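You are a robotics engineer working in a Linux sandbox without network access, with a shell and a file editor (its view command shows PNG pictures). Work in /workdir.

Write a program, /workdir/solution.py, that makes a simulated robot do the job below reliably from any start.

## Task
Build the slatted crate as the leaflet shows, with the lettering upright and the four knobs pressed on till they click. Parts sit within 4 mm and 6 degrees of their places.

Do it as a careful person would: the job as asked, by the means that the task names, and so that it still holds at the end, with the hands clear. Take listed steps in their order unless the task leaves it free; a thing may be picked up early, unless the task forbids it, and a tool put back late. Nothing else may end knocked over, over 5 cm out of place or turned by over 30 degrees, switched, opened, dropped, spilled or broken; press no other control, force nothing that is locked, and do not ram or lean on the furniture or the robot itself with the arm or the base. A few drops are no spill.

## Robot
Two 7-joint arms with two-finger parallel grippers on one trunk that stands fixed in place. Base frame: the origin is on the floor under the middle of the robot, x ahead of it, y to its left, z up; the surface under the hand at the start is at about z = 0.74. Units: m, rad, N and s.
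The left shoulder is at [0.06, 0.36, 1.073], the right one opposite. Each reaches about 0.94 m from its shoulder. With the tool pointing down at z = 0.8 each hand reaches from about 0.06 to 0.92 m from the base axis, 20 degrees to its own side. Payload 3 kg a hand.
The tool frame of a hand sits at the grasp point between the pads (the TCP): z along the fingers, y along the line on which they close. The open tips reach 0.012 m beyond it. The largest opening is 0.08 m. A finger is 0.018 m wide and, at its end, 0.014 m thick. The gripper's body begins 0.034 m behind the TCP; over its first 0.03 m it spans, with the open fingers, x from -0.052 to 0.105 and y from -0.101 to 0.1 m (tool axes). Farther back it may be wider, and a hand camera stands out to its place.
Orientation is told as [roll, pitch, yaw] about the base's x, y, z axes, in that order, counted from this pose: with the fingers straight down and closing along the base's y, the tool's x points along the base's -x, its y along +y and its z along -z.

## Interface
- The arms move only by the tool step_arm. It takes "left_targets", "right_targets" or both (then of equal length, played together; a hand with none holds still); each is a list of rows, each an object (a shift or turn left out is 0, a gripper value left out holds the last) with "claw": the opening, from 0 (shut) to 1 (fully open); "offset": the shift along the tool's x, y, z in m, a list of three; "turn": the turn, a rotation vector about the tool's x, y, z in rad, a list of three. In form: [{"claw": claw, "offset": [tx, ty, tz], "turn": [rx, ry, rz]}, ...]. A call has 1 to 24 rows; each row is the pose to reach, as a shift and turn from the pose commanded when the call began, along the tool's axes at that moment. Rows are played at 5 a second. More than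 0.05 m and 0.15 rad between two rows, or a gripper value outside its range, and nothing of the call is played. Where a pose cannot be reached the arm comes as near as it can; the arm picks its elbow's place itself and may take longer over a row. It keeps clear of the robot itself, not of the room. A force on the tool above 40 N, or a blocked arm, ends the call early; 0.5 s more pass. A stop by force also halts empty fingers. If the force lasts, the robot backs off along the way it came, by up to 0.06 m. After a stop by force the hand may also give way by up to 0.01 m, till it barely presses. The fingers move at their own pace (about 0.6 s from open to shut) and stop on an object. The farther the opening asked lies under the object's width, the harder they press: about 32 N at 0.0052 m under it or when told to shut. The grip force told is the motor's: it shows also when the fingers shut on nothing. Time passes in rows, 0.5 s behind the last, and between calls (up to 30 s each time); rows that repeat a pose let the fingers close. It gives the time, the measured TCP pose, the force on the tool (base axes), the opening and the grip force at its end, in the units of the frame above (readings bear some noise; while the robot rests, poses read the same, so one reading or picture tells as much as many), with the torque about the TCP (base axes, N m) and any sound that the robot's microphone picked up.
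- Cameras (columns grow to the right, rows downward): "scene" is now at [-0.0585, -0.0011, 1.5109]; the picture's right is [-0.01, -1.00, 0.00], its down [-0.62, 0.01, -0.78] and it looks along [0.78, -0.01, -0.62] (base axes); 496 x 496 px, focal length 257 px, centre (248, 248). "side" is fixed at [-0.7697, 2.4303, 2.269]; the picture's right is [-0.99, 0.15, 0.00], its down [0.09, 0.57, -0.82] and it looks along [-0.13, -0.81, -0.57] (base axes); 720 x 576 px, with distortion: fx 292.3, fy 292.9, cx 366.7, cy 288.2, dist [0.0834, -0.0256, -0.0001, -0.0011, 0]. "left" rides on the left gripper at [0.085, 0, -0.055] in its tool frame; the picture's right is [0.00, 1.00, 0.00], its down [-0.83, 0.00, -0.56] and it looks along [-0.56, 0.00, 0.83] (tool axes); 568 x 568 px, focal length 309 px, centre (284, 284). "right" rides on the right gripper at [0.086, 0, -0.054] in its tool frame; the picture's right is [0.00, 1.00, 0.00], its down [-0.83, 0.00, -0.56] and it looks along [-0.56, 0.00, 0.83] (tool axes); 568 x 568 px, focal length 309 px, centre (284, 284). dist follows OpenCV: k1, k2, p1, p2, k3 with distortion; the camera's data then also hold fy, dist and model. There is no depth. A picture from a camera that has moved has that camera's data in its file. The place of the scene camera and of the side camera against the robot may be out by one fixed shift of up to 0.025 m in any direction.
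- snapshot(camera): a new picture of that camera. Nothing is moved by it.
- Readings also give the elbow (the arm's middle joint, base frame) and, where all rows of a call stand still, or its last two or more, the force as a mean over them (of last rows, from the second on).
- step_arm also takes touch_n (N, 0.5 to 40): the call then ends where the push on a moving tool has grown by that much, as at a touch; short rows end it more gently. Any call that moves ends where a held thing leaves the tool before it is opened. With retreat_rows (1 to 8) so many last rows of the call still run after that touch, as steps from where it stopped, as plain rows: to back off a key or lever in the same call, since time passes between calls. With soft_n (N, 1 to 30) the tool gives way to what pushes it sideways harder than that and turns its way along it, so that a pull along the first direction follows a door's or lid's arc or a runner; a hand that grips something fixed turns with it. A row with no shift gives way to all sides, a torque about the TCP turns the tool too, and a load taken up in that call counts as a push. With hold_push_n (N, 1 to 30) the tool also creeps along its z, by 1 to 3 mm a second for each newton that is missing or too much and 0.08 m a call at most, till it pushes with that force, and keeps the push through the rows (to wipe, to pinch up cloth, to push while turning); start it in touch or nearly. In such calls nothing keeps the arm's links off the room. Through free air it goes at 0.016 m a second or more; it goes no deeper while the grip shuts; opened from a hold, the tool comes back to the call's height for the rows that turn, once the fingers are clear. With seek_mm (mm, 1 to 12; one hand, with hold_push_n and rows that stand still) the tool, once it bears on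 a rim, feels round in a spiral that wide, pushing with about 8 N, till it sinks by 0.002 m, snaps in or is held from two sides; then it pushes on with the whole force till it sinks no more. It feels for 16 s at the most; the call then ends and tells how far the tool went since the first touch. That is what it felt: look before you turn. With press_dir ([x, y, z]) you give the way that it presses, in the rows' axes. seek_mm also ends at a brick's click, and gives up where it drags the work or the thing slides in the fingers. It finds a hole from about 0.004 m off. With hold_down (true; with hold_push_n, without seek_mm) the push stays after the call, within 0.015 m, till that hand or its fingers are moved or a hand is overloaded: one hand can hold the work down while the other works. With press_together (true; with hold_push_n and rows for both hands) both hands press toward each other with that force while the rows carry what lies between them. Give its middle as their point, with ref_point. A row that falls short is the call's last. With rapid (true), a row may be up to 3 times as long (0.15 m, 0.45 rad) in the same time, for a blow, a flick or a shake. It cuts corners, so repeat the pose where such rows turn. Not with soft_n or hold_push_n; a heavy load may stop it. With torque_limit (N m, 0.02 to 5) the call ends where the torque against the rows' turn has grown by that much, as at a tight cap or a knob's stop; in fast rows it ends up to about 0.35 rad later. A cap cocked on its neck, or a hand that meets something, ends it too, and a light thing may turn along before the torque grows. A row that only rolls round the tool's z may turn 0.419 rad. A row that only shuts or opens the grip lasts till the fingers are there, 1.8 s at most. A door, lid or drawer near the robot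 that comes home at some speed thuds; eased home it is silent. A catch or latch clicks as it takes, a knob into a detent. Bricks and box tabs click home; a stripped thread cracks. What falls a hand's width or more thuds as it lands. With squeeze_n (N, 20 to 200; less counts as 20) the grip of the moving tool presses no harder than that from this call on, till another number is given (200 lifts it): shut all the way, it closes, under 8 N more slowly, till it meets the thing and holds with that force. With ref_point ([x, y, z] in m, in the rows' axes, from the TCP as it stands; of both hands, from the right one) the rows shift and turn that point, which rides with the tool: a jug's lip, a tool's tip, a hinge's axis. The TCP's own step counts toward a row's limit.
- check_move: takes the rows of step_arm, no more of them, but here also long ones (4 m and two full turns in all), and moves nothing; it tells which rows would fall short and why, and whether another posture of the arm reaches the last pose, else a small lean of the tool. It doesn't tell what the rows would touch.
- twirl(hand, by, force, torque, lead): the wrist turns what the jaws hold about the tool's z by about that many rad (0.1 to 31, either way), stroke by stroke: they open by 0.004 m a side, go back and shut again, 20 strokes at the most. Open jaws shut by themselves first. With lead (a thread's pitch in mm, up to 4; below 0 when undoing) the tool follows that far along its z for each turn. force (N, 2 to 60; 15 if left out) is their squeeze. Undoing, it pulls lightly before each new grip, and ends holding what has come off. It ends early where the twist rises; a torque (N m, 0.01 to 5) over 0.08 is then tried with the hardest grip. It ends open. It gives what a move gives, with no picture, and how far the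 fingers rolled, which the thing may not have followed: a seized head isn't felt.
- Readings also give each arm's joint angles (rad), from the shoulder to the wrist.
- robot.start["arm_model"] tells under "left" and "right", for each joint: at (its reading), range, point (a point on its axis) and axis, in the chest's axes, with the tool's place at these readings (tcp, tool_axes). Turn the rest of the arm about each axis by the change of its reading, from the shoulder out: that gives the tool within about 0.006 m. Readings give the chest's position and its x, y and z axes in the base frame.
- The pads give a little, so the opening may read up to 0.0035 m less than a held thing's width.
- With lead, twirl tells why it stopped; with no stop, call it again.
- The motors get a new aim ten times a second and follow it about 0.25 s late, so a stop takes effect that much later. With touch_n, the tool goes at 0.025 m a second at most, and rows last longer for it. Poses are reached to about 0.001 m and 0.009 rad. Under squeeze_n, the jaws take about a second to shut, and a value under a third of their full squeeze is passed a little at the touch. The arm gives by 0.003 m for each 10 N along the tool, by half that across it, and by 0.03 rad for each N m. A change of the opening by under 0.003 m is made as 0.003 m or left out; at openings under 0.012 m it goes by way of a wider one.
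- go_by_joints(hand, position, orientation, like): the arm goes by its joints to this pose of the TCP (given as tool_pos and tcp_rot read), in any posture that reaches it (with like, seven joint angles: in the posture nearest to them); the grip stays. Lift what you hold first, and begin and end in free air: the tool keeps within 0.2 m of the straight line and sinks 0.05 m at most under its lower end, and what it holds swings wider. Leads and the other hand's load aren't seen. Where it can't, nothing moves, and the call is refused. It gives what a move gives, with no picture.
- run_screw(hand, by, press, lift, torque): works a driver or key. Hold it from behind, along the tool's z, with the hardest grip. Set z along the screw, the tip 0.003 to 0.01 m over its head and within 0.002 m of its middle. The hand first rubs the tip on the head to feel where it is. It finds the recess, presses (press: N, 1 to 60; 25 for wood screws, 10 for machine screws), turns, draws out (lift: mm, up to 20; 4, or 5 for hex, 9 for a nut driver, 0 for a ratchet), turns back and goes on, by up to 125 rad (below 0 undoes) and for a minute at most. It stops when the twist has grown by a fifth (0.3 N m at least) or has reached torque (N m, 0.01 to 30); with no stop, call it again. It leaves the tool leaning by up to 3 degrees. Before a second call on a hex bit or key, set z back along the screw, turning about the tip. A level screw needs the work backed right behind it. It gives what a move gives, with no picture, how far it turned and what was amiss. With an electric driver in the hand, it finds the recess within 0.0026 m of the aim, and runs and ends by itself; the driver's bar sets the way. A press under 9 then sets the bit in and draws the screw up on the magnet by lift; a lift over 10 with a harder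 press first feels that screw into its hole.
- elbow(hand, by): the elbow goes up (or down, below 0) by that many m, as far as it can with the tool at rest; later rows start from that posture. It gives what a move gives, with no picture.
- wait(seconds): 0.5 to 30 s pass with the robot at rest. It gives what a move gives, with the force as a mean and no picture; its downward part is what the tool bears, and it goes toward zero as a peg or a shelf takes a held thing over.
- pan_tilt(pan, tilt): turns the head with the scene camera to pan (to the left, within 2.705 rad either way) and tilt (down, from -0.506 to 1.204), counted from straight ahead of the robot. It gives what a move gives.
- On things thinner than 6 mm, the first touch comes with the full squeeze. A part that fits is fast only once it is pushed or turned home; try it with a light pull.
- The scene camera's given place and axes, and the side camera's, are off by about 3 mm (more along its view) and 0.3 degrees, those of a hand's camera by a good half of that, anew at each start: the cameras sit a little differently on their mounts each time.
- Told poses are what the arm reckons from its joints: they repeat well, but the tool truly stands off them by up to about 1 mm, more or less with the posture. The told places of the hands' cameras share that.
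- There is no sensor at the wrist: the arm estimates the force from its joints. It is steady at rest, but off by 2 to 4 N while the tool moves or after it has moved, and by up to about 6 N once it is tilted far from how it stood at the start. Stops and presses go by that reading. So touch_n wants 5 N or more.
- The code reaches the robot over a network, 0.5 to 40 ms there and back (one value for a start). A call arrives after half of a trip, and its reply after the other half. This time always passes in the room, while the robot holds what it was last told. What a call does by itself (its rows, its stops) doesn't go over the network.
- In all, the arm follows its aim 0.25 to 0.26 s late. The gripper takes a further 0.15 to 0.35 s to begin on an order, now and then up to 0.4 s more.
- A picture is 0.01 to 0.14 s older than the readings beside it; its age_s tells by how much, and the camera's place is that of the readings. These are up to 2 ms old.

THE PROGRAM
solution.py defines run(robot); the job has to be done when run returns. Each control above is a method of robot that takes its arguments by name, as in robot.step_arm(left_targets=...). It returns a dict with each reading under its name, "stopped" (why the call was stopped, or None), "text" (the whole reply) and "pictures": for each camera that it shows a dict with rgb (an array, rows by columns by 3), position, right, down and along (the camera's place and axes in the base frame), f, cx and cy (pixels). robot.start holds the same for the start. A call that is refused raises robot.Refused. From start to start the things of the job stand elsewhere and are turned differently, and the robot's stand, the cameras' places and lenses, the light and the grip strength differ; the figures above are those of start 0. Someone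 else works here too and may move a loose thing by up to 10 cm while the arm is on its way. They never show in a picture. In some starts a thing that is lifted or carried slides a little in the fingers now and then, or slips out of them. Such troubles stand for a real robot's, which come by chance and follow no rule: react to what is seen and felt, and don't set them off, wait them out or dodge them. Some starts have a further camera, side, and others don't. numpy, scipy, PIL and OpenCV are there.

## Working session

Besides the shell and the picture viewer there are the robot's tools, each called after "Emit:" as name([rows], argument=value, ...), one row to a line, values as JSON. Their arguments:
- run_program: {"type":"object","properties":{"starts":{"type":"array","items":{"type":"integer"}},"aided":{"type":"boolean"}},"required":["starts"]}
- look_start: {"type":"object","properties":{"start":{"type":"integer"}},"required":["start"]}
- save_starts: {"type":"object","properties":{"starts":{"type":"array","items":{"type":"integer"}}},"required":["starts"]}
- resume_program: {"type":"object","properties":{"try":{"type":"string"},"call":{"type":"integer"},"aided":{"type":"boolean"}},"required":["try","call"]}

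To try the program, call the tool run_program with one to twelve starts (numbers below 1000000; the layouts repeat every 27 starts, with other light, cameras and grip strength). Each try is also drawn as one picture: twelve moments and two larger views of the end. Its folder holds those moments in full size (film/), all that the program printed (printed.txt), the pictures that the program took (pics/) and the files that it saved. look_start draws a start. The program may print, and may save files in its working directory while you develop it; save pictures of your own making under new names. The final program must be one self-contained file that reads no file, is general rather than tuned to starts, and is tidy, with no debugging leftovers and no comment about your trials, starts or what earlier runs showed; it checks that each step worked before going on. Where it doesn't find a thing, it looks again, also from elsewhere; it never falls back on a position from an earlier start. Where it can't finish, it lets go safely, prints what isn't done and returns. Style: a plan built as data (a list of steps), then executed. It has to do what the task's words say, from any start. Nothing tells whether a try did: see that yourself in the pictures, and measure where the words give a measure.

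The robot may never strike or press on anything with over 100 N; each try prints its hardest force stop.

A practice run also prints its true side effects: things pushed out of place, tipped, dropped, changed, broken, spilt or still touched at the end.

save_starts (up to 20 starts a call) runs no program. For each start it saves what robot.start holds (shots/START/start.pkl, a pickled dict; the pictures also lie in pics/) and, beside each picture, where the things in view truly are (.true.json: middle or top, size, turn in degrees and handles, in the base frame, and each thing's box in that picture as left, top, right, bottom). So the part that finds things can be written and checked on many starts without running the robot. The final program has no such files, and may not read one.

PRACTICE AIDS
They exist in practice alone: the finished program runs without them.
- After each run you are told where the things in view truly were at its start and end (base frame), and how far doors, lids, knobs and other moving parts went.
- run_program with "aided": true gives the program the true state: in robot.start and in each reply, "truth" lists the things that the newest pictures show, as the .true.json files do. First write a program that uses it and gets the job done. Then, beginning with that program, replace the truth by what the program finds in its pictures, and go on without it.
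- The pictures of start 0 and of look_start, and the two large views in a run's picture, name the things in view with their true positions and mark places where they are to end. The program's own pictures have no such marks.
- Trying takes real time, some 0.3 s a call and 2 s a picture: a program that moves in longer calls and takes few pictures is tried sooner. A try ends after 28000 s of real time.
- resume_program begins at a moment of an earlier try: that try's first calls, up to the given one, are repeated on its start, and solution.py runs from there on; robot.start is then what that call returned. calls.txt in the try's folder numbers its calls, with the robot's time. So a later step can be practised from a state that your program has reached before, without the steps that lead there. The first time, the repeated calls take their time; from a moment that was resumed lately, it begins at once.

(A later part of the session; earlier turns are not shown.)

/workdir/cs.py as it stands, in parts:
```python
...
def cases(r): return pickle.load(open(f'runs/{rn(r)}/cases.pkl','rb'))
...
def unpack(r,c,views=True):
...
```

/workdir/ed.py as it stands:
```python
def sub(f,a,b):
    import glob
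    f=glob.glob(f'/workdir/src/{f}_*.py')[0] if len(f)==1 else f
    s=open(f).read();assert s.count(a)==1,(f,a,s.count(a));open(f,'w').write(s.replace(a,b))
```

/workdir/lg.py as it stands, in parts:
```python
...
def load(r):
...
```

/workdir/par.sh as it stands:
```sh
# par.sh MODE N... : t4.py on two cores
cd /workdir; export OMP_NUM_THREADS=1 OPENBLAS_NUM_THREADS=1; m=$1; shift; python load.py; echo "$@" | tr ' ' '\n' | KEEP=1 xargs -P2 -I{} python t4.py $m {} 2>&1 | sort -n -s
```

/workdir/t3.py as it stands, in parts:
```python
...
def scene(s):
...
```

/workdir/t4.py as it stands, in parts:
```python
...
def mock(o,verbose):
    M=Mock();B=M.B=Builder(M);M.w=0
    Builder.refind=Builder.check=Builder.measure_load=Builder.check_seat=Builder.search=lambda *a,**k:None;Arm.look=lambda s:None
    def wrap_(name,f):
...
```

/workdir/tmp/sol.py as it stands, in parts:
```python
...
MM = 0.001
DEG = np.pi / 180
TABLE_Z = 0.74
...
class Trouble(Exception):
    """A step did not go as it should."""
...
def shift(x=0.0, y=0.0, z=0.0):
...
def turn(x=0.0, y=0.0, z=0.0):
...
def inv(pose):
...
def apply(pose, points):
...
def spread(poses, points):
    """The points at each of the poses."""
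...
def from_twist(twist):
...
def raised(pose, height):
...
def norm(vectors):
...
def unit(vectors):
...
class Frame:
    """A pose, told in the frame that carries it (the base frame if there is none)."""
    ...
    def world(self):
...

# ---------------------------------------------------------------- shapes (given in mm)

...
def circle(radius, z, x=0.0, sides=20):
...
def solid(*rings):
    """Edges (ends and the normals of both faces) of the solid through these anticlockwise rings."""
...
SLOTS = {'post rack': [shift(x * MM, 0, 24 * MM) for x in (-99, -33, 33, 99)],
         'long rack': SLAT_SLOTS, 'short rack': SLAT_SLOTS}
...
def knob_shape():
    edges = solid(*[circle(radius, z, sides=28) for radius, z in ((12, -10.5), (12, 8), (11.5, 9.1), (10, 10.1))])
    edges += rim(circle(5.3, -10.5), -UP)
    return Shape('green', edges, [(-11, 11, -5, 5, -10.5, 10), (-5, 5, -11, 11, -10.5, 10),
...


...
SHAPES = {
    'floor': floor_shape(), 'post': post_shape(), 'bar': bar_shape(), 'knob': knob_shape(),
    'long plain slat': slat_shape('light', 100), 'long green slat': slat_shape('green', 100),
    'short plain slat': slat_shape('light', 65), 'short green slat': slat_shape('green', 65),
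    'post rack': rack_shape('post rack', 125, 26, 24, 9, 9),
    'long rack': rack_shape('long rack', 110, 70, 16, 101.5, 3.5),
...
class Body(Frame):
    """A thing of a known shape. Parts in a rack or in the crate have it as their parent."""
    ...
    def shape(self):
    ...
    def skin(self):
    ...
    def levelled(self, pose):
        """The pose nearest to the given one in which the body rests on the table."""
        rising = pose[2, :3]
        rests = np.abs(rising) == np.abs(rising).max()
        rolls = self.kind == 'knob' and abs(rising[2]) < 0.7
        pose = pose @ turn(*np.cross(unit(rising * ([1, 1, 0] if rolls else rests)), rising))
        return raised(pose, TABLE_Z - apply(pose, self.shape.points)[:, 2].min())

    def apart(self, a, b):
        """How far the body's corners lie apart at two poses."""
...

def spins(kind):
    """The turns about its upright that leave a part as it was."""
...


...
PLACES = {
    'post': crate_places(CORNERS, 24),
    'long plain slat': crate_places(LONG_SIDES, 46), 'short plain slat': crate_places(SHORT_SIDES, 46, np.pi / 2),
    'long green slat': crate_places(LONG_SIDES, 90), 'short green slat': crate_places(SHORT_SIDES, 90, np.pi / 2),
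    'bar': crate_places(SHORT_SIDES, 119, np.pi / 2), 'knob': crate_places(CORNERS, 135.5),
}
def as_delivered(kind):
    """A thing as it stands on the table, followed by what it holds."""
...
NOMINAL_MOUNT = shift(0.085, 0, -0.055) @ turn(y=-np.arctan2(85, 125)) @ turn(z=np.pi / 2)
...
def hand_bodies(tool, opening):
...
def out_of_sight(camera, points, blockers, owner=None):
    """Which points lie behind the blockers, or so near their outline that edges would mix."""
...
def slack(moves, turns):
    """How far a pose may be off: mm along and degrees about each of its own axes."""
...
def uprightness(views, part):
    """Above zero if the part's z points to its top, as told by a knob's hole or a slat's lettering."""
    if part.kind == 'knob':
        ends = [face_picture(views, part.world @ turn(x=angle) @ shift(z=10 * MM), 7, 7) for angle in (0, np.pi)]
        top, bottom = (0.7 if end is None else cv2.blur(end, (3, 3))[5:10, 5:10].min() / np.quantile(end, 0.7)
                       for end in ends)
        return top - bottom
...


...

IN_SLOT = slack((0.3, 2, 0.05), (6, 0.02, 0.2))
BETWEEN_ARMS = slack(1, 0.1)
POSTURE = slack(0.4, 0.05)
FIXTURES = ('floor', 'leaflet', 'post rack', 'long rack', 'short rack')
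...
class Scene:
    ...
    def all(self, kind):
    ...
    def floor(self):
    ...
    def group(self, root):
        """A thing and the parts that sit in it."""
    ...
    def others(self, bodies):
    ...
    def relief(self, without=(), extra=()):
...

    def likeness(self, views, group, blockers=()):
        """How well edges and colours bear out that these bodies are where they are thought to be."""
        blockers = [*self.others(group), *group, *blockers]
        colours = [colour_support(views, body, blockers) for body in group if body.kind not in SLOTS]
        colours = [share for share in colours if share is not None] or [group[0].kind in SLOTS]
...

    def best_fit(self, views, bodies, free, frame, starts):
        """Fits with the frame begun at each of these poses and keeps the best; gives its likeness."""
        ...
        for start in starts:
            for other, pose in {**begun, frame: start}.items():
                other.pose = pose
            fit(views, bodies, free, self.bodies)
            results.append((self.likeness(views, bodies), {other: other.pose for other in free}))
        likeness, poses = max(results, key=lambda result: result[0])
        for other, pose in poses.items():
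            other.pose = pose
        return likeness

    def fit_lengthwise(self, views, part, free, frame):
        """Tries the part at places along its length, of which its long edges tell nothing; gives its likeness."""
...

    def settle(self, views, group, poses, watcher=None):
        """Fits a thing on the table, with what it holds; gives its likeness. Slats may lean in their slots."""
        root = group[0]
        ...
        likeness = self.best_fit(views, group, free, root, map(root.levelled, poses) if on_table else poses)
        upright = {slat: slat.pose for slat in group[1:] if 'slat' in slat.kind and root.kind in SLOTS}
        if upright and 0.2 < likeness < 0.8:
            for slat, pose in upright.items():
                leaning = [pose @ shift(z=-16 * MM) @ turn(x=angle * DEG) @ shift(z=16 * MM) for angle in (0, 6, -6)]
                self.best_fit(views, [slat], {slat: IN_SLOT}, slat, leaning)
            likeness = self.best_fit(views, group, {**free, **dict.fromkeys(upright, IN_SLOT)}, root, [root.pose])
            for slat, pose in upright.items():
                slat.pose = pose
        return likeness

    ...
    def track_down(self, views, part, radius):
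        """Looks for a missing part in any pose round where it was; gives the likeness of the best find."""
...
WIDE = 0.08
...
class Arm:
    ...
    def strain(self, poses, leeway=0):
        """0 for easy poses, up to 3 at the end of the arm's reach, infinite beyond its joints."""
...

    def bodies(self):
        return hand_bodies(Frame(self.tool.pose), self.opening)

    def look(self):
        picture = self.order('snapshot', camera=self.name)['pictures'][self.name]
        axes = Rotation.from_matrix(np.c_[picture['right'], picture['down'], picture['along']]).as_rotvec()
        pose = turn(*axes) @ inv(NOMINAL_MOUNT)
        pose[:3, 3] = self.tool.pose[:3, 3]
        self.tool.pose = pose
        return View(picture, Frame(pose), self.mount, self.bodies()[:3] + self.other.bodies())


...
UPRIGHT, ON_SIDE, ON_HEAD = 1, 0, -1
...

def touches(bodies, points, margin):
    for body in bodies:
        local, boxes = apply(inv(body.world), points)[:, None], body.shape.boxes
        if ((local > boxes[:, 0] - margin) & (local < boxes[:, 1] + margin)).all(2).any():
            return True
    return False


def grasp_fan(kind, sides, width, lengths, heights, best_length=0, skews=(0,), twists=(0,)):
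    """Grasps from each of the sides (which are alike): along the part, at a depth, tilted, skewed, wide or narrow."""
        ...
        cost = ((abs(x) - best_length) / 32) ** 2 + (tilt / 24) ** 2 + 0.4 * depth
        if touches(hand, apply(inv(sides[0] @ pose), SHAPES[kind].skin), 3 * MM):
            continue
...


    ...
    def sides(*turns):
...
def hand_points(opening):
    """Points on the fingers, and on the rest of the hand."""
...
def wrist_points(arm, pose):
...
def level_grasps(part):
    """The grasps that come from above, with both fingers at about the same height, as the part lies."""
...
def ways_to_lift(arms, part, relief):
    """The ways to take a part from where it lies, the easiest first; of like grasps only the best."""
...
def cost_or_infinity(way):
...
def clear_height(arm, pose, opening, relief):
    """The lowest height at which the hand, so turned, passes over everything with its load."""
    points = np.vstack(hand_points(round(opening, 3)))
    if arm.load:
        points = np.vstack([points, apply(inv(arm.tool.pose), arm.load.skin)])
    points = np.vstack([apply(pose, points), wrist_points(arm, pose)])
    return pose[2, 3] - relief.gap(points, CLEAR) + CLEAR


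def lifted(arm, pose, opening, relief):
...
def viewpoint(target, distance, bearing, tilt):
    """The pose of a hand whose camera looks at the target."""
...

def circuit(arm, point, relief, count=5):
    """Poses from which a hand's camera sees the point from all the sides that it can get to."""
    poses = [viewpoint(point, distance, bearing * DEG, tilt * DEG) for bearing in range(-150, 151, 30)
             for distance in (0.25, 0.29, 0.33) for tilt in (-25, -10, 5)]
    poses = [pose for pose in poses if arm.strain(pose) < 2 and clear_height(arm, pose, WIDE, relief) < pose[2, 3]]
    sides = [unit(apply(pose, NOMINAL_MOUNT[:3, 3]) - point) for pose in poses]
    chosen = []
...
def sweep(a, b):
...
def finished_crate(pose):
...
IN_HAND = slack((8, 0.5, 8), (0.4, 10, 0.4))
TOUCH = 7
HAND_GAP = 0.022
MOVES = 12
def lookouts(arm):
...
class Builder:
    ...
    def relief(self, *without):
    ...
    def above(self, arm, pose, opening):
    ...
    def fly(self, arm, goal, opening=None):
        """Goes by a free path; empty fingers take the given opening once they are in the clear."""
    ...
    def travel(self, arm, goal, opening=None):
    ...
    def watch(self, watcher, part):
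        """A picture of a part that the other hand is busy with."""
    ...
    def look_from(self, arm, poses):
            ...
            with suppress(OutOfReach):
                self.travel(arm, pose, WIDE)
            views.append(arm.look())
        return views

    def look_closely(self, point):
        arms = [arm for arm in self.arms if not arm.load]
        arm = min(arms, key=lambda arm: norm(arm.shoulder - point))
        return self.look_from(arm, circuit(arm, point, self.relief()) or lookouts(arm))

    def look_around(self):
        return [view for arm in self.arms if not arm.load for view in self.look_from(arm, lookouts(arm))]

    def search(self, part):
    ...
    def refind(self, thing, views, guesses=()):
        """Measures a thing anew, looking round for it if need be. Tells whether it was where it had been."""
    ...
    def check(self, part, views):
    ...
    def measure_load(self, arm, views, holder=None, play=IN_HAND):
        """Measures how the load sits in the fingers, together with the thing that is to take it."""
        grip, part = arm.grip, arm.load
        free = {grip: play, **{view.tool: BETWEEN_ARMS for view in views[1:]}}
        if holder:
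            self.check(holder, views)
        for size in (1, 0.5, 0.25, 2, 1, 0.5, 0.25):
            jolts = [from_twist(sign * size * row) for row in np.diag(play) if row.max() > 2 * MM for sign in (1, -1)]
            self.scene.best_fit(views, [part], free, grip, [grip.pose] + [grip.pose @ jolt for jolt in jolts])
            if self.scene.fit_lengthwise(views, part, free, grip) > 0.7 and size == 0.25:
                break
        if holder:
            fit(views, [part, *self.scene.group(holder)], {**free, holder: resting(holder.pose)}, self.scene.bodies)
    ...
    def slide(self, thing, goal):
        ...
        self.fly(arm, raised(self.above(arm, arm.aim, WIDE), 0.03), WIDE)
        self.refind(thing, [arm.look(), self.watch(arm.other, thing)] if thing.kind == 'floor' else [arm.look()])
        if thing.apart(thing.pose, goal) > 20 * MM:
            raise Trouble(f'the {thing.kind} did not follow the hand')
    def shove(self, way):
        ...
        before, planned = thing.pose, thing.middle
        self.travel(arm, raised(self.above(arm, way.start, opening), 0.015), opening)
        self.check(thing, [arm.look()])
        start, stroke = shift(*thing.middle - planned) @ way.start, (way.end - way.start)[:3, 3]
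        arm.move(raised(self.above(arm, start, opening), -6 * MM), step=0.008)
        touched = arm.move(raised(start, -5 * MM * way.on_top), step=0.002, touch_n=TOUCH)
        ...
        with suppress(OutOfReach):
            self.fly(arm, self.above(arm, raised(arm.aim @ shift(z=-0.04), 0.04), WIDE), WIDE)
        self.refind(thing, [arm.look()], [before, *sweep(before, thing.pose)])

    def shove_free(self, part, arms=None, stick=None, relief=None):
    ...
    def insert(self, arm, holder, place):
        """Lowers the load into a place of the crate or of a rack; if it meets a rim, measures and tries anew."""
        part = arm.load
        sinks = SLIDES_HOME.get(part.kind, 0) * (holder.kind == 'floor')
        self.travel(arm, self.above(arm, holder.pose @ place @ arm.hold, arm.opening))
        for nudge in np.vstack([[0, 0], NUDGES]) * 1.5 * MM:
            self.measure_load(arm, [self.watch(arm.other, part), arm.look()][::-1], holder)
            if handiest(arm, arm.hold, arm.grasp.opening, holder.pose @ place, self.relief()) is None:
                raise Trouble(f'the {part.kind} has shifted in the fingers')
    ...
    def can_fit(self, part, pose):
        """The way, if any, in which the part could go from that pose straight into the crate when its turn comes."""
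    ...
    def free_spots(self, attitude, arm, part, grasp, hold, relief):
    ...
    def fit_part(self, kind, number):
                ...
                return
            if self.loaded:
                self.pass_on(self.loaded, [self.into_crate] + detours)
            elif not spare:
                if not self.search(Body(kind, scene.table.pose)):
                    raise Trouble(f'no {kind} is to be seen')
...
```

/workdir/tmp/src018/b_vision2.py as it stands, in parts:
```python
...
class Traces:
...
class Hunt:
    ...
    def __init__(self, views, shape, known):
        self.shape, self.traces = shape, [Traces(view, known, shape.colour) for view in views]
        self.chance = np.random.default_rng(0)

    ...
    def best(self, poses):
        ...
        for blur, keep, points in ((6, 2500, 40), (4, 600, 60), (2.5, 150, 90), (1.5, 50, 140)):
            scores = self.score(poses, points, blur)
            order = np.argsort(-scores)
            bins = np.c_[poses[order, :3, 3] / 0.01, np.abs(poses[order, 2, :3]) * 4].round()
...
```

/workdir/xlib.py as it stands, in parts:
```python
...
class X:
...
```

```bash
cd /workdir && python - <<'E'
from ed import sub
sub('a','''    edges = solid(*[circle(radius, z, sides=28) for radius, z in ((12, -10.5), (12, 8), (11.5, 9.1), (10, 10.1))])
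''','''    profile = [(11, -10.5), (11.7, -10.2), (12, -9.5), (12, 6.7), (11.2, 8.7), (9.2, 9.5)]
    edges = solid(*[circle(radius, z, sides=28) for radius, z in profile])
''')
# posts turn in their holes
sub('c','''IN_SLOT = slack((0.3, 2, 0.05), (6, 0.02, 0.2))
''','''IN_SLOT = slack((0.3, 2, 0.05), (6, 0.02, 0.2))
IN_HOLE = slack((1, 1, 0.05), (2, 2, 6))
''')
sub('c','''gives its likeness. Slats may lean in their slots."""''','''gives its likeness. Parts have play in a rack."""''')
sub('c','''        upright = {slat: slat.pose for slat in group[1:] if 'slat' in slat.kind and root.kind in SLOTS}
        if upright and 0.2 < likeness < 0.8:
            for slat, pose in upright.items():
                leaning = [pose @ shift(z=-16 * MM) @ turn(x=angle * DEG) @ shift(z=16 * MM) for angle in (0, 6, -6)]
                self.best_fit(views, [slat], {slat: IN_SLOT}, slat, leaning)
            likeness = self.best_fit(views, group, {**free, **dict.fromkeys(upright, IN_SLOT)}, root, [root.pose])
            for slat, pose in upright.items():
                slat.pose = pose
''','''        upright = {part: part.pose for part in group[1:] if root.kind in SLOTS}
        play, axis = (IN_HOLE, 'z') if root.kind == 'post rack' else (IN_SLOT, 'x')
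        if upright and 0.2 < likeness < 0.8:
            for part, pose in upright.items():
                askew = [pose @ shift(z=-16 * MM) @ turn(**{axis: a * DEG}) @ shift(z=16 * MM) for a in (0, 6, -6)]
                self.best_fit(views, [part], {part: play}, part, askew)
            likeness = self.best_fit(views, group, {**free, **dict.fromkeys(upright, play)}, root, [root.pose])
            for part, pose in upright.items():
                part.pose = pose
''')
# no finds inside other things or the table
sub('c','''    def likeness(self, views, group, blockers=()):
        """How well edges and colours bear out that these bodies are where they are thought to be."""
        blockers = [*self.others(group), *group, *blockers]
''','''    def likeness(self, views, group):
        """How well edges and colours bear out that these bodies are where they are thought to be."""
        if group[0].kind not in FIXTURES and clashes(group[0].shape, group[0].world[None], self.others(group))[0]:
            return 0.0
        blockers = [*self.others(group), *group]
''')
sub('a','''def spins(kind):''','''def within(bodies, points, margin=0.0):
    """Which points lie in one of the bodies."""
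    inside = np.zeros(points.shape[:-1], bool)
    for body in bodies:
        local, boxes = apply(inv(body.world), points)[..., None, :], body.shape.boxes
        inside |= ((local > boxes[:, 0] - margin) & (local < boxes[:, 1] + margin)).all(-1).any(-1)
    return inside


def clashes(shape, poses, bodies):
    """At which of the poses a part would be sunk in the table, or mostly in other bodies."""
    points = spread(poses, shape.core[np.linspace(0, len(shape.core) - 1, 24).astype(int)])
    return (points[..., 2].min(1) < TABLE_Z - 2.5 * MM) | (within(bodies, points).mean(1) > 0.45)


def spins(kind):''')
sub('e','''def touches(bodies, points, margin):
    for body in bodies:
        local, boxes = apply(inv(body.world), points)[:, None], body.shape.boxes
        if ((local > boxes[:, 0] - margin) & (local < boxes[:, 1] + margin)).all(2).any():
            return True
    return False


''','')
sub('e','''touches(hand, apply(inv(sides[0] @ pose), SHAPES[kind].skin), 3 * MM):''','''within(hand, apply(inv(sides[0] @ pose), SHAPES[kind].skin), 3 * MM).any():''')
V='/workdir/src/b_vision2.py'
sub(V,'''        self.shape, self.traces = shape, [Traces(view, known, shape.colour) for view in views]
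''','''        self.shape, self.known = shape, known
        self.traces = [Traces(view, known, shape.colour) for view in views]
''')
sub(V,'''            scores = self.score(poses, points, blur)
''','''            scores = self.score(poses, points, blur) * ~clashes(self.shape, poses, self.known)
''')
E
cat > c8.py <<'E'
from cs import *
# share inside for legit places
for k in PLACES:
    C=finished_crate(shift(.6,0,TABLE_Z));b=[x for x in C if x.kind==k][0];s=b.shape;P=s.core[np.linspace(0,len(s.core)-1,24).astype(int)]
    o=[within([x for x in C if x is not b],apply(b.world,P)).mean()]
    for r in SLOTS:
        G=as_delivered(r);o+=[within([G[0]],apply(x.world@turn(x=a),P)).mean() for x in G[1:4:2] if x.kind==k for a in(0,np.pi)]
    print(k,np.round(o,2))
for r in sys.argv[1:]:
    for c in cases(r):
        if c[1]=='track_down':
            B,(S,V,p,rad),_=unpack(r,c);q=p.middle;t=time.time();L=S.track_down(V,p,rad);print(r,c[0],p.kind,len(V),rad,(q*1e3).round(),'%.2f -> %.2f'%(c[3],L),(p.middle*1e3).round(),'%.2f t%d'%(p.world[2,2],time.time()-t),flush=True)
E
python load.py; export OMP_NUM_THREADS=1 OPENBLAS_NUM_THREADS=1 KEEP=1; timeout 200 python c8.py 67 > tmp/o1 & timeout 200 python c8.py 74 > tmp/o2; wait; head -22 tmp/o1; tail -n +8 tmp/o2 | head -16
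```

```text
post [0.1 0.1 0.2 0.1 0.2]
long plain slat [0.  0.2 0.3]
short plain slat [0.  0.3 0.3]
long green slat [0.  0.2 0.3]
short green slat [0.  0.3 0.3]
bar [0.1]
knob [0.1]
67 443 knob 5 0.15 [747.  52. 740.] 0.33 -> 0.40 [710.  73. 834.] -0.13 t5
67 460 knob 8 0.6 [747.  52. 740.] 0.85 -> 0.86 [ 937. -291.  750.] 1.00 t7
67 466 knob 3 0.15 [ 938. -291.  750.] 0.88 -> 0.93 [ 937. -291.  750.] 1.00 t3
67 474 knob 3 0.15 [ 937. -296.  750.] 0.40 -> 0.13 [ 943. -293.  757.] 0.64 t3
67 495 knob 8 0.6 [747.  52. 740.] 0.67 -> 0.36 [ 625. -129.  825.] 0.85 t6
67 508 knob 5 0.15 [701. 112. 876.] 0.77 -> 0.30 [711.  32. 831.] -0.67 t5
74 129 knob 4 0.15 [ 901. -219.  750.] 0.52 -> 0.44 [ 616. -237.  755.] -0.01 t4
74 137 knob 4 0.6 [750.  54. 740.] 0.78 -> 0.38 [831. 351. 782.] 0.66 t4
74 149 knob 5 0.15 [575. 181. 750.] 0.90 -> 0.20 [696. 300. 764.] -0.21 t5
74 402 knob 5 0.15 [575. 179. 750.] 0.74 -> 0.25 [609. -40. 846.] 0.31 t4
74 418 knob 5 0.15 [574. 181. 750.] 0.58 -> 0.00 [689. -27. 776.] -0.90 t4
74 436 knob 8 0.6 [750.  54. 740.] 0.88 -> 0.92 [ 900. -219.  750.] 1.00 t6
74 444 knob 4 0.15 [ 900. -219.  750.] 0.88 -> 0.95 [ 901. -219.  750.] 1.00 t3/workdir/tmp/sol.py:752: RuntimeWarning: invalid value encountered in scalar divide
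  top, bottom = (0.7 if end is None else cv2.blur(end, (3, 3))[5:10, 5:10].min() / np.quantile(end, 0.7)
```

```bash
cd /workdir && python - <<'E'
from ed import sub
V='/workdir/src/b_vision2.py'
sub(V,'''.min() / np.quantile(end, 0.7)
''','''.min() / max(np.quantile(end, 0.7), 0.01)
''')
sub('d','''    def bodies(self):
        return hand_bodies(Frame(self.tool.pose), self.opening)

    def look(self):
''','''    def bodies(self):
        return hand_bodies(Frame(self.tool.pose), self.opening)

    def load_at(self, pose):
        return [Body(self.load.kind, pose @ inv(self.hold))] if self.load else []

    def look(self):
''')
sub('e','''def circuit(arm, point, relief, count=5):
    """Poses from which a hand's camera sees the point from all the sides that it can get to."""
    poses = [viewpoint(point, distance, bearing * DEG, tilt * DEG) for bearing in range(-150, 151, 30)
             for distance in (0.25, 0.29, 0.33) for tilt in (-25, -10, 5)]
    poses = [pose for pose in poses if arm.strain(pose) < 2 and clear_height(arm, pose, WIDE, relief) < pose[2, 3]]
''','''def peeping_pose(arm, pose, opening, thing, scene, relief):
    """A pose in the clear over the given one, or beside that, from which the hand's camera sees the thing."""
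    def drawback(option):
        blockers = hand_bodies(Frame(option), opening)[:3] + arm.load_at(option) + scene.all('leaflet')
        unseen = out_of_sight(apply(option, NOMINAL_MOUNT[:3, 3]), thing.skin[::3], blockers).mean()
        return 10 * max(unseen, 0.1) + 20 * norm(option[:3, 3] - pose[:3, 3]) + arm.strain(option, 1) / 3

    options = [pose @ shift(0, aside, back) for aside in (0, 0.025, -0.025, 0.05, -0.05) for back in (0, -0.04)]
    return min((raised(lifted(arm, option, opening, relief), 0.015) for option in options), key=drawback)


def circuit(arm, point, scene, relief, count=5):
    """Poses from which a hand's camera sees the point from all the sides that it can get to."""
    poses = [viewpoint(point, distance, bearing * DEG, tilt * DEG) @ shift(y=aside)
             for bearing in range(-150, 151, 30) for distance in (0.25, 0.29, 0.33) for tilt in (-25, -10, 5, 30)
             for aside in ((0.08, -0.08) if arm.load else [0])]
    poses = [pose for pose in poses if arm.strain(pose) < 2 and clear_height(arm, pose, WIDE, relief) < pose[2, 3]
             and not out_of_sight(apply(pose, NOMINAL_MOUNT[:3, 3]), point[None], scene.all('leaflet'))[0]]
''')
sub('e','''    points = np.vstack(hand_points(round(opening, 3)))
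    if arm.load:
        points = np.vstack([points, apply(inv(arm.tool.pose), arm.load.skin)])
    points = np.vstack([apply(pose, points), wrist_points(arm, pose)])
''','''    points = np.vstack([apply(pose, np.vstack(hand_points(round(opening, 3)))), wrist_points(arm, pose),
                        *(load.skin for load in arm.load_at(pose))])
''')
sub('f','''            views.append(arm.look())
        return views

    def look_closely(self, point):
        arms = [arm for arm in self.arms if not arm.load]
        arm = min(arms, key=lambda arm: norm(arm.shoulder - point))
        return self.look_from(arm, circuit(arm, point, self.relief()) or lookouts(arm))

    def look_around(self):
        return [view for arm in self.arms if not arm.load for view in self.look_from(arm, lookouts(arm))]
''','''            views.append(arm.look(past=arm.load_at(arm.tool.pose)))
        return views

    def look_closely(self, point):
        arm = min(self.arms, key=lambda arm: norm(arm.shoulder - point))
        return self.look_from(arm, circuit(arm, point, self.scene, self.relief()) or lookouts(arm))

    def look_around(self):
        return [view for arm in self.arms for view in self.look_from(arm, lookouts(arm))]
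''')
sub('f','''                self.travel(arm, pose, WIDE)
            views''','''                self.travel(arm, self.above(arm, pose, WIDE), WIDE)
            views''')
sub('d','''    def look(self):
''','''    def look(self, past=()):
''')
sub('d','''self.bodies()[:3] + self.other.bodies())''','''[*self.bodies()[:3], *self.other.bodies(), *past])''')
sub('f','''        self.travel(arm, raised(self.above(arm, way.start, opening), 0.015), opening)
        self.check(thing, [arm.look()])
        start, stroke = shift(*thing.middle - planned) @ way.start, (way.end - way.start)[:3, 3]
''','''        self.travel(arm, peeping_pose(arm, way.start, opening, thing, self.scene, self.relief()), opening)
        self.check(thing, [arm.look()])
        start, stroke = shift(*thing.middle - planned) @ way.start, (way.end - way.start)[:3, 3]
        self.fly(arm, self.above(arm, start, opening))
''')
sub('f','''            self.fly(arm, self.above(arm, raised(arm.aim @ shift(z=-0.04), 0.04), WIDE), WIDE)
        self.refind(thing, [arm.look()], [before, *sweep(before, thing.pose)])
''','''            back = raised(arm.aim @ shift(z=-0.04), 0.025)
            self.fly(arm, peeping_pose(arm, back, WIDE, thing, self.scene, self.relief()), WIDE)
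        if not self.refind(thing, [arm.look()], [before, *sweep(before, thing.pose)]):
            raise Trouble(f'the {thing.kind} did not go where it was pushed')
''')
sub('f','''        self.refind(thing, [arm.look(), self.watch(arm.other, thing)] if thing.kind == 'floor' else [arm.look()])
        if thing.apart(thing.pose, goal) > 20 * MM:''','''        views = [arm.look(), self.watch(arm.other, thing)] if thing.kind == 'floor' else [arm.look()]
        swung = [way.part.world @ turn(z=angle * DEG) @ inv(way.part.pose) for angle in (3, -3, 6, -6, 9, -9)]
        self.refind(thing, views, swung)
        if thing.apart(thing.pose, goal) > 20 * MM:''')
E
python c5.py 50 | grep -E ' k |e[0-9]' ; rm -f tmp/found*.pkl; sh par.sh d $(seq 0 35) | cut -c1-170
```

```text
50 26 b 1 [-0.8  0.2 -0.1] L0.46 t0.0+1.7 [ 0.3 -4.3 -3.8] e62.0 L0.28 [-4.8 -2.4 -7.3] e58.4 L0.28
50 39 k 1 [ 0.1  0.9 -6.1] L0.78 t0.0+0.2 [-8.3  3.  -0.3] e3.5 L0.75 [12.9  0.5 -6.8] e11.7 L0.61
50 51 k 1 [-1.   0.8 -4.7] L0.91 t0.0+0.2 [-12.9  -0.5   2.8] e4.1 L0.79
50 256 lgs 2 [-0.4  2.7  0. ] L0.87 t0.3+1.7 [-13.1   2.1  -6.8] e2.6 L0.88
50 364 b 2 [-0.4 -0.3 -0. ] L0.86 t7.0+1.9 [ 4.1 -1.8 -8.7] e1.3 L0.84
50 382 k 2 [-0.8  0.3 -3.3] L0.80 t8.1+0.5 [13.1  4.  -2.3] e13.2 L0.44 [-12.2  -3.5   9.7] e10.0 L0.48
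50 399 k 2 [-0.2  0.1 -2.9] L0.81 t0.3+0.5
50 416 k 2 [-0.7  0.3 -2.9] L0.84 t0.3+0.5
50 433 k 2 [-0.3 -0.3 -1. ] L0.78 t6.5+0.5 [9.3 3.9 8.5] e4.0 L0.83 [-9.5 -0.7 -2.4] e4.1 L0.82 [-8.3  0.5 -7.5] e4.3 L0.76
0 p L0.82 [0. 0. 1.] post rack p:r0.0/0.0 >floor OK t0
1 lps L0.98 [-0.   0.5  0.9] None lps:l1.7/1.8 >floor draw(lps -55,11,0°) FAIL the long plain slat did not go where it was pushed NOT t6
2 sps L0.95 [0. 1. 0.] None sps:l0.1/0.5 HO0.8 >floor OK t1
3 k L0.78 [1. 0. 0.] None k:r0.0/0.2 >k90° k:r0.0/0.0 >k90° k:r0.0/0.0 >k90° k:r0.0/0.0 >k90° k:r0.0/0.0 >k90° k:r0.0/0.0 >k90° FAIL the knob is not in its place yet NOT 
4 b L0.80 [-0.  0.  1.] None b:r0.2/0.2 >floor OK t0
5 p L0.80 [ 1. -0.  0.] None p:r0.6/0.6 HO0.0 >floor OK t0
6 lgs L0.91 [-0.1 -0.9  0.4] None lgs:l2.7/3.6 HO0.3 >floor OK t1
7 k L0.85 [1. 0. 0.] None k:r7.4/8.7 >k17° k:r0.0/0.0 >floor OK t1
8 sgs L0.97 [ 0.2 -1.   0.2] None sgs:l0.4/1.0 HO1.6 >floor OK t1
9 b L0.74 [-0. -0.  1.] None b:l1.6/1.9 >floor OK t0
10 k L0.50 [ 0.9  0.  -0.5] None k:r0.0/0.1 >k90° k:r1.2/1.2 >k16° k:r0.0/0.0 >floor OK t1
11 lps L0.94 [-0.1 -0.   1. ] None lps:l1.6/1.6 >floor OK t0
12 p L0.89 [ 1.  0. -0.] None draw(p -7,23,0°) FAIL the post did not go where it was pushed NOT t4
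13 lps L0.96 [0. 0. 1.] long rack lps:l0.4/0.4 >floor OK t1
14 sps L0.53 [-0.   1.   0.2] None draw(sps -19,70,0°) FAIL the short plain slat did not go where it was pushed NOT t2
15 k L0.93 [ 0. -0. -1.] None k:r1.2/1.3 >k106° k:r3.5/4.0 >k17° k:r0.0/0.0 >floor OK t1
16 b L0.79 [0. 0. 1.] None b:r1.7/2.8 >floor OK t0
17 p L0.95 [1. 0. 0.] None draw(p -7,23,0°) FAIL the post did not go where it was pushed NOT t3
18 lgs L0.88 [-0. -1.  0.] None lgs:l0.2/0.2 HO0.7 >floor OK t1
19 k L0.78 [ 1.   0.  -0.1] None k:r3.6/5.0 >k90° k:r1.2/1.2 >k16° k:r0.0/0.0 >floor OK t1
20 sgs L0.95 [ 0. -1.  0.] None sgs:l3.3/4.4 HO2.4 >floor OK t0
21 b L0.72 [-0. -0.  1.] None b:r0.0/0.1 >floor OK t0
22 k L0.72 [ 0. -0. -1.] None k:l2.1/3.2 >k106° k:r1.2/1.5 >k16° k:r0.0/0.0 >floor OK t1
23 lps L0.94 [0. 0. 1.] long rack lps:l0.4/0.4 >floor OK t0
24 p L0.85 [1. 0. 0.] None draw(p -39,9,0°) FAIL the post did not go where it was pushed NOT t12
25 lps L0.90 [0.  0.9 0.3] None draw(lps -9,-80,0°) FAIL the long plain slat did not go where it was pushed NOT t1
26 sps L0.86 [ 0. -1.  0.] None sps:l1.2/2.3 >sps90° sps:l0.5/0.5 HO0.7 >floor OK t1
27 k L0.83 [ 0. -0.  1.] None k:l0.0/0.0 >floor OK t0
28 b L0.88 [-0.  0.  1.] None b:r0.4/0.5 >floor OK t0
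29 p L0.86 [1. 0. 0.] None draw(p -39,9,0°) FAIL the post did not go where it was pushed NOT t12
30 lgs L0.87 [ 0.  -0.4  0.9] None lgs:l2.0/3.7 >floor OK t0
31 k L0.85 [ 1.  -0.   0.1] None k:r0.0/1.3 >k90° k:r0.0/0.0 >k90° k:r0.0/0.0 >k90° k:r0.0/0.0 >k90° k:r0.0/0.0 >k90° k:r0.0/0.0 >k90° FAIL the knob is not in its place y
32 sgs L0.93 [ 0. -0.  1.] short rack sgs:l1.2/1.7 >floor OK t0
33 b L0.61 [-0.  0.  1.] None b:r0.0/0.1 >floor OK t0
34 k L0.91 [ 0. -0.  1.] None k:r0.6/1.6 >floor OK t0
35 lps L0.95 [ 0. -0.  1.] None lps:l0.0/0.0 >floor OK t0
```

```bash
cd /workdir && python - <<'E'
from ed import sub
sub('/workdir/t4.py',"Builder.search=lambda *a,**k:None;Arm.look=lambda s:None","Builder.search=lambda *a,**k:True;Arm.look=lambda s,**k:None")
sub('f','''        grip, part = arm.grip, arm.load
        free = {grip: play, **{view.tool: BETWEEN_ARMS for view in views[1:]}}
        if holder:
            self.check(holder, views)
        for size in (1, 0.5, 0.25, 2, 1, 0.5, 0.25):
            jolts = [from_twist(sign * size * row) for row in np.diag(play) if row.max() > 2 * MM for sign in (1, -1)]
            self.scene.best_fit(views, [part], free, grip, [grip.pose] + [grip.pose @ jolt for jolt in jolts])
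            if self.scene.fit_lengthwise(views, part, free, grip) > 0.7 and size == 0.25:
                break
''','''        part = arm.load
        free = {arm.grip: KNOB_IN_HAND if part.kind == 'knob' else play, **{view.tool: BETWEEN_ARMS for view in views[1:]}}
        if holder:
            self.check(holder, views)
        self.scene.fit_held(views, part, free, arm.grip)
''')
sub('f','''TOUCH = 7
''','''KNOB_IN_HAND = slack((3, 0.5, 3), 0.4)
TOUCH = 7
''')
sub('c','''    def settle(self, views, group, poses, watcher=None):''','''    def fit_held(self, views, part, free, grip):
        """Fits a part in the fingers. If it fits clearly better a way off, it has slid there."""
        plain = self.best_fit(views, [part], free, grip, [grip.pose])
        unmoved = {frame: frame.pose for frame in free}
        for size in (1, 0.5, 0.25, 2, 1, 0.5, 0.25):
            jolts = [from_twist(sign * size * row) for row in np.diag(free[grip]) for sign in (1, -1)]
            self.best_fit(views, [part], free, grip, [grip.pose] + [grip.pose @ jolt for jolt in jolts])
            likeness = self.fit_lengthwise(views, part, free, grip)
            if likeness > 0.7 and size == 0.25:
                break
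        if likeness < 1.08 * plain:
            restore(unmoved)

    def settle(self, views, group, poses, watcher=None):''')
sub('c','''            for other, pose in {**begun, frame: start}.items():
                other.pose = pose
''','''            restore({**begun, frame: start})
''')
sub('c','''        for other, pose in poses.items():
            other.pose = pose
''','''        restore(poses)
''')
sub('c','''            for part, pose in upright.items():
                part.pose = pose
''','''            restore(upright)
''')
sub('a','''# ---------------------------------------------------------------- shapes (given in mm)''','''def restore(poses):
    for frame, pose in poses.items():
        frame.pose = pose


# ---------------------------------------------------------------- shapes (given in mm)''')
E
cat > tmp/k.py <<'E'
import sys;sys.path.insert(0,'/workdir')
from t4 import *
for n in (3,31):
    S,L=pickle.load(open(f'tmp/found{n}.pkl','rb'));b=S.bodies[-1];o=[];M,B=mock(o,True)
    S.bodies=[x for x in S.bodies if x is b or x.kind!=b.kind or x.parent];B.scene=S;B.spot=S.floor.pose
    print(n,b.middle,b.world[:3,2],S.floor.middle,[x.kind[0] for x in S.group(S.floor)])
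    rel=B.relief(b)
    for w in ways_to_lift(B.arms,b,rel): print(w.arm.name[0],'%.1f w%d'%(w.cost,w.grasp.width*1e3),'%.2f'%w.grasp.held[2,2],len(B.free_spots(UPRIGHT,w.arm,b,w.grasp,w.grasp.held,rel)),end=' | ') if w.grasp.held[2,2]<-.3 else 0
    print(cost_or_infinity(B.can_fit(b,shift(.6,-.3,.7505))),cost_or_infinity(B.can_fit(b,shift(.55,-.4,.7505))))
E
python tmp/k.py
```

```text
3 [ 0.69 -0.33  0.75] [ 0.54 -0.84  0.04] [0.66 0.05 0.75] ['f', 'p', 'p']
0.0 0.0
31 [ 0.72 -0.28  0.75] [0.42 0.91 0.05] [ 0.62 -0.02  0.75] ['f', 'p', 'p']
0.0 0.0
```

```bash
cd /workdir && cat >> tmp/k.py <<'E'
    B.pick_for(b,[B.onto_side]);a=B.loaded;sp=B.free_spots(ON_SIDE,a,b,a.grasp,a.hold,rel)
    for p in sp[:16:2]:
        q=Body('knob',b.levelled(p));W=[w for w in ways_to_lift(B.arms,q,rel)]
        print(q.middle*1e3,q.world[:3,2],q.world[2,:3],len(level_grasps(q)),len(W),sorted({round(w.grasp.held[2,2],2) for w in W})[:2])
E
python tmp/k.py
```

```text
3 [ 0.69 -0.33  0.75] [ 0.54 -0.84  0.04] [0.66 0.05 0.75] ['f', 'p', 'p']
0.0 0.0
[ 645.62 -450.28  751.98] [-0.5  -0.87 -0.  ] [ 0.67  0.74 -0.  ] 2536 24 [np.float64(-0.0)]
[ 670.72 -425.38  751.98] [-0.87 -0.5  -0.  ] [ 0.67  0.74 -0.  ] 2536 24 [np.float64(-0.0)]
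[ 695.72 -400.38  751.98] [-0.87 -0.5  -0.  ] [ 0.67  0.74 -0.  ] 2536 11 [np.float64(-0.0)]
[ 670.75 -425.5   751.98] [-1.  0. -0.] [ 0.67  0.74 -0.  ] 2536 24 [np.float64(-0.0)]
[ 720.75 -425.5   751.98] [-1.  0. -0.] [ 0.67  0.74 -0.  ] 2536 24 [np.float64(-0.0)]
[ 670.72 -450.38  751.98] [-0.87 -0.5  -0.  ] [ 0.67  0.74 -0.  ] 2536 24 [np.float64(-0.0)]
[ 645.72 -450.63  751.98] [-0.87  0.5  -0.  ] [ 0.67  0.74 -0.  ] 2536 24 [np.float64(-0.0)]
[ 670.72 -425.63  751.98] [-0.87  0.5  -0.  ] [ 0.67  0.74 -0.  ] 2536 23 [np.float64(-0.0)]
31 [ 0.72 -0.28  0.75] [0.42 0.91 0.05] [ 0.62 -0.02  0.75] ['f', 'p', 'p']
0.0 0.0
[ 673.72 -323.88  751.98] [-0.87 -0.5   0.  ] [ 0.67 -0.74  0.  ] 2536 24 [np.float64(-0.0)]
[ 648.62 -324.22  751.98] [-0.5   0.87  0.  ] [ 0.67 -0.74  0.  ] 2536 20 [np.float64(-0.0)]
[ 648.72 -323.88  751.98] [-0.87 -0.5   0.  ] [ 0.67 -0.74  0.  ] 2536 24 [np.float64(-0.0)]
[ 648.62 -349.22  751.98] [-0.5   0.87  0.  ] [ 0.67 -0.74  0.  ] 2536 20 [np.float64(-0.0)]
[ 648.72 -348.88  751.98] [-0.87 -0.5   0.  ] [ 0.67 -0.74  0.  ] 2536 24 [np.float64(-0.0)]
[ 648.37 -324.22  751.98] [0.5  0.87 0.  ] [ 0.67 -0.74  0.  ] 2536 24 [np.float64(-0.0)]
[ 648.62 -374.22  751.98] [-0.5   0.87  0.  ] [ 0.67 -0.74  0.  ] 2536 18 [np.float64(-0.0)]
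[ 648.72 -373.88  751.98] [-0.87 -0.5   0.  ] [ 0.67 -0.74  0.  ] 2536 24 [np.float64(-0.0)]
```

```bash
cd /workdir && python - <<'E'
from ed import sub
sub('a','''        rising = pose[2, :3]
        rests = np.abs(rising) == np.abs(rising).max()
        rolls = self.kind == 'knob' and abs(rising[2]) < 0.7
        pose = pose @ turn(*np.cross(unit(rising * ([1, 1, 0] if rolls else rests)), rising))
        return raised(pose, TABLE_Z - apply(pose, self.shape.points)[:, 2].min())
''','''        pose = self.unrolled(pose)
        rising = pose[2, :3]
        pose = pose @ turn(*np.cross(unit(rising * (np.abs(rising) == np.abs(rising).max())), rising))
        return raised(pose, TABLE_Z - apply(pose, self.shape.points)[:, 2].min())

    def unrolled(self, pose):
        """A knob on its side is taken to have its x axis on top."""
        rolls = self.kind == 'knob' and abs(pose[2, 2]) < 0.7
        return pose @ turn(z=np.arctan2(pose[2, 1], pose[2, 0])) if rolls else pose
''')
sub('c','''        if part.kind == 'knob':
            pose = pose @ turn(z=np.arctan2(pose[2, 1], pose[2, 0]))
        likeness = self.best_fit(views, [part], {part: slack(8, 8), **{view.tool: POSTURE for view in views}}, part, [pose])
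''','''        free = {part: slack(8, 8), **{view.tool: POSTURE for view in views}}
        likeness = self.best_fit(views, [part], free, part, [pose, part.levelled(pose)])
        part.pose = part.unrolled(part.pose)
''')
sub('f','''            if self.loaded:
                self.pass_on(self.loaded, [self.into_crate] + detours)
            elif not spare:
''','''            if self.loaded:
                self.pass_on(self.loaded, [self.into_crate] + detours)
            elif not spare:
''')
E
rm tmp/found{3,7,10,15,19,22,27,31,34}.pkl; sh par.sh d 1 3 7 10 12 14 15 17 19 22 24 25 27 29 31 34 | cut -c1-200; sh par.sh l $(seq 0 26) | cut -c1-220
```

```text
1 lps L0.98 [-0.   0.5  0.9] None lps:l1.7/1.8 >floor draw(lps -55,11,0°) lps:l3.0/3.7 >long rack lps:l0.3/0.4 >floor OK t7
3 k L0.78 [1. 0. 0.] None k:r0.0/0.2 >k90° k:r1.2/1.2 >k16° k:r0.0/0.0 >floor OK t1
7 k L0.87 [1. 0. 0.] None k:r7.4/8.7 >k17° k:r0.0/0.0 >floor OK t1
10 k L0.50 [ 1. -0.  0.] None k:r1.2/1.2 >k16° k:r0.0/0.0 >floor OK t0
12 p L0.89 [ 1.  0. -0.] None draw(p -7,23,0°) draw(p -14,46,0°) draw(p -46,153,0°) p:l0.2/1.3 >p90° p:l0.4/1.4 HO1.2 >floor OK t12
14 sps L0.53 [-0.   1.   0.2] None draw(sps -19,70,0°) sps:l0.3/1.1 HO0.7 >floor OK t3
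15 k L0.94 [-0. -0. -1.] None k:r1.2/1.3 >k106° k:r3.5/4.0 >k17° k:r0.0/0.0 >floor OK t1
17 p L0.95 [1. 0. 0.] None draw(p -7,23,0°) draw(p -14,46,0°) draw(p -46,153,0°) p:l0.2/1.2 >p90° p:l0.6/0.6 >post rack p:r0.0/0.0 >floor OK t12
19 k L0.78 [ 1.   0.  -0.1] None k:r4.0/5.4 >k90° k:r1.2/1.2 >k16° k:r0.0/0.0 >floor OK t1
22 k L0.73 [ 0. -0. -1.] None k:l2.1/3.2 >k106° k:r1.2/1.5 >k16° k:r0.0/0.0 >floor OK t2
24 p L0.85 [1. 0. 0.] None draw(p -39,9,0°) push(p -8,-31,0°) draw(p -2,-8,0°) draw(p -25,-101,0°) p:r1.1/1.2 HO0.0 >floor OK t23
25 lps L0.90 [0.  0.9 0.3] None draw(lps -9,-80,0°) lps:l0.2/1.5 HO1.0 >floor OK t2
27 k L0.81 [-0.  0.  1.] None k:l0.0/0.0 >floor OK t0
29 p L0.86 [1. 0. 0.] None draw(p -39,9,0°) fork(p -14,-1,12°) push(p 0,16,0°) draw(p 2,72,0°) draw(p 8,0,0°) draw(p 3,96,0°) p:l0.2/1.2 >p90° p:l1.0/1.1 HO0.2 >floor OK t43
31 k L0.86 [1. 0. 0.] None k:r0.0/1.3 >k90° k:r4.2/5.2 >k16° k:r0.0/0.0 >floor OK t1
34 k L0.90 [-0.  0.  1.] None FAIL no knob is within reach NOT t1
0 >k >k >b [f -110,-60,7°] [s 0,-40,24°] k:r1.6/2.6 | 291 t15
1 [f -40,-110,15°] [s -40,20,0°] sgs:l0.8/3.1 k:r1.6/2.6 | 263 t17
2 b:l7.3/8.1 >b >k >k [f -80,-150,7°] [s -60,60,-30°] [s -32,24,-24°] FAIL fit knob 4: the knob is not in its place yet | 289 t13
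3 >k [f -40,-80,0°] [s -60,0,45°] [s -40,0,24°] | 278 t11
4 [f -70,-40,15°] [s -40,0,24°] sgs:l1.2/2.6 | 261 t12
5 [f -80,-10,7°] [s -16,0,-8°] | 257 t13
6 [f -20,-60,-30°] [s -40,0,15°] b:r7.3/10.1 >b k:r1.6/4.1 | 272 t15
7 b:r3.8/3.8 >b >k [f -90,-30,7°] [s -40,0,24°] FAIL fit knob 4: the knob is not in its place yet | 263 t11
8 >k [f -70,-40,7°] [s -24,32,24°] | 265 t12
9 >k >k [p 32,-8,8°] [f -70,-30,15°] [s -16,24,-16°] FAIL fit knob 4: the knob is not in its place yet | 276 t17
10 [f -80,-30,22°] [s -20,80,45°] [s 0,40,24°] FAIL fit knob 3: the knob is not in its place yet | 237 t8
11 [f -60,-60,30°] [s -40,0,15°] | 257 t10
12 >k [p -40,0,-8°] [f -50,-30,7°] [s -40,0,24°] fork(b -38,12,-12°) | 286 t16
13 >b [p -24,-32,16°] [f -70,-20,23°] poke(k 4,-15,0°) poke(k 0,-48,0°) [s -40,0,24°] k:r3.9/6.7 >k | 313 t13
14 >k [f -110,0,7°] [s -40,-20,45°] [s -40,0,24°] | 273 t12
15 >k [f -30,-90,-60°] [s -40,0,24°] sgs:l1.2/3.2 b:r4.8/4.8 >b k:r1.6/2.6 | 279 t17
16 [f -40,-20,7°] [s -40,20,15°] | 255 t10
17 [f -60,10,15°] [s -24,-8,0°] | 262 t10
18 [p -60,80,-45°] [f -60,-50,-8°] [p -32,24,-24°] [s -40,0,24°] sgs:l1.2/2.6 fork(b -47,-7,0°) | 277 t15
19 >k [f -90,-130,0°] [s -60,40,-15°] [s -32,24,-16°] fork(b 40,0,-24°) draw(b -16,0,0°) draw(b -1,-120,0°) fork(b -80,0,0°) k:r1.6/2.6 | 311 t78
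20 >k [p -24,0,0°] [f -80,-40,8°] poke(k -28,16,0°) poke(k -54,15,0°) [s -24,0,0°] b:r1.7/2.8 FAIL fit knob 4: no knob is within reach | 276 t17
21 [f -30,-50,7°] [s -24,16,0°] FAIL fit knob 4: the knob is not in its place yet | 240 t12
22 b:r2.5/2.5 >b >k >k >k [f -50,-130,82°] [s -60,-40,60°] [s -40,0,24°] sgs:l1.3/2.4 sgs:l0.7/2.6 | 310 t12
23 b:r6.2/6.3 >b >k >k [f -60,-130,15°] [s -60,60,-30°] [s -32,24,-24°] | 303 t11
24 [p -16,8,-8°] [f -30,-50,8°] [s -8,24,-8°] sgs:l1.2/2.9 draw(b -39,7,0°) draw(b -24,4,0°) fork(b -79,13,0°) | 294 t26
25 [p -40,0,0°] [f -40,-30,15°] [s -40,0,-8°] draw(b -16,-4,0°) fork(b -56,-2,-12°) | 282 t19
26 >b [f -100,-20,0°] [s -40,0,8°] | 266 t10
```

```bash
cd /workdir && cat t3.py; ls tmp/*.pkl | tr '\n' ' ' | cut -c1-600; ls runs | tr '\n' ' '
```

```text
from load import *
LAY=pickle.load(open('tmp/layouts.pkl','rb'))
class R: start=pickle.load(open('shots/0/start.pkl','rb'))
arms=[Arm(R,'left'),Arm(R,'right')]
def scene(s):
    import cs
    F=[f.split('/')[1] for f in sorted(glob.glob('runs/*/cases.pkl')) if int(f.split('start')[1].split('/')[0])%27==s]
    for f in F:
        if any(c[1]=='make_room' for c in cs.cases(f)): return cs.case(f,'make_room')[0].scene
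    F=[f for f in sorted(glob.glob('tmp/sv_*.pkl')) if int(f.split('start')[1][:-4])%27==s]
    if F: return pickle.load(open(F[-1],'rb'))[0]
    S=Scene();S.table=Table(LAY[s][0],np.array([.245,.625]))
    for k,p in LAY[s][1]:
        g=as_delivered(k);g[0].pose=p;S.bodies+=g
    return S
def d(a,b): return 'None' if b is None else '%d,%d,%d°'%(*((b-a)[:2,3]*1e3).round(),round(wrap(yaw_of(b)-yaw_of(a))/DEG))
def plot(S,old=()):
    im=np.full((230,500,3),255,'u1')
    def px(P): return np.c_[250-(P[:,1]-.05)*370,215-(P[:,0]-.47)*370].round().astype('i4')
    cv2.polylines(im,[px(apply(S.table.pose,oblong(-.245,.245,-.625,.625,0)))],True,(0,0,200))
    for b,p in old: cv2.polylines(im,[cv2.convexHull(px(apply(p,b.shape.corners)))],True,(220,200,180))
    for b in S.bodies: cv2.polylines(im,[cv2.convexHull(px(apply(b.world,b.shape.corners)))],True,(0,130,0) if b.shape.colour=='green' else (0,0,0))
    return im
if __name__=='__main__':
  ims=[]
  for s in range(27):
    S=scene(s);t=time.time();f=S.all('floor')[0];old=[(b,b.pose) for b in S.bodies if b.parent is None]
    g=work_spot(S,arms);o=[d(f.pose,g)]
    if g is not None: f.pose=g
    for k in('post rack','long rack','short rack'):
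        r=S.all(k)[0];g=rack_spot(S,arms,r,r.pose);o.append(d(r.pose,g));r.pose=g
        o.append(' '.join('%.1f'%(w.cost if w else 99) for w in [best_way(arms,p,[hand_pose(.6,.4*np.sign(r.pose[1,3]),.95)@DOWN@q for q in spins('knob')],S.relief([p]),99) for p in S.group(r)[1:]]))
    print(s,' | '.join(o),'t%.0f'%(time.time()-t));im=plot(S,old);cv2.putText(im,str(s),(5,20),0,.7,(255,0,0),2);ims.append(im)
  mont(ims,4,'tmp/a.png')
tmp/far28.pkl tmp/far41.pkl tmp/far9.pkl tmp/found0.pkl tmp/found1.pkl tmp/found10.pkl tmp/found11.pkl tmp/found12.pkl tmp/found13.pkl tmp/found14.pkl tmp/found15.pkl tmp/found16.pkl tmp/found17.pkl tmp/found18.pkl tmp/found19.pkl tmp/found2.pkl tmp/found20.pkl tmp/found21.pkl tmp/found22.pkl tmp/found23.pkl tmp/found24.pkl tmp/found25.pkl tmp/found26.pkl tmp/found27.pkl tmp/found28.pkl tmp/found29.pkl tmp/found3.pkl tmp/found30.pkl tmp/found31.pkl tmp/found32.pkl tmp/found33.pkl tmp/found34.pkl tmp/found35.pkl tmp/found4.pkl tmp/found5.pkl tmp/found6.pkl tmp/found7.pkl tmp/found8.pkl tmp/foun
003_start0 004_start0 005_start0 006_start24 007_start0 008_start1 008_start2 008_start3 008_start4 008_start5 008_start6 009_start24 010_start19 010_start22 010_start23 010_start24 010_start6 010_start8 011_start5 011_start8 012_start5 012_start8 013_start5 013_start8 014_start0 014_start1 014_start4 014_start5 015_start0 015_start4 015_start7 016_start32 016_start40 016_start47 017_start45 017_start46 017_start51 018_start50 018_start67 018_start72 018_start73 018_start74 
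```

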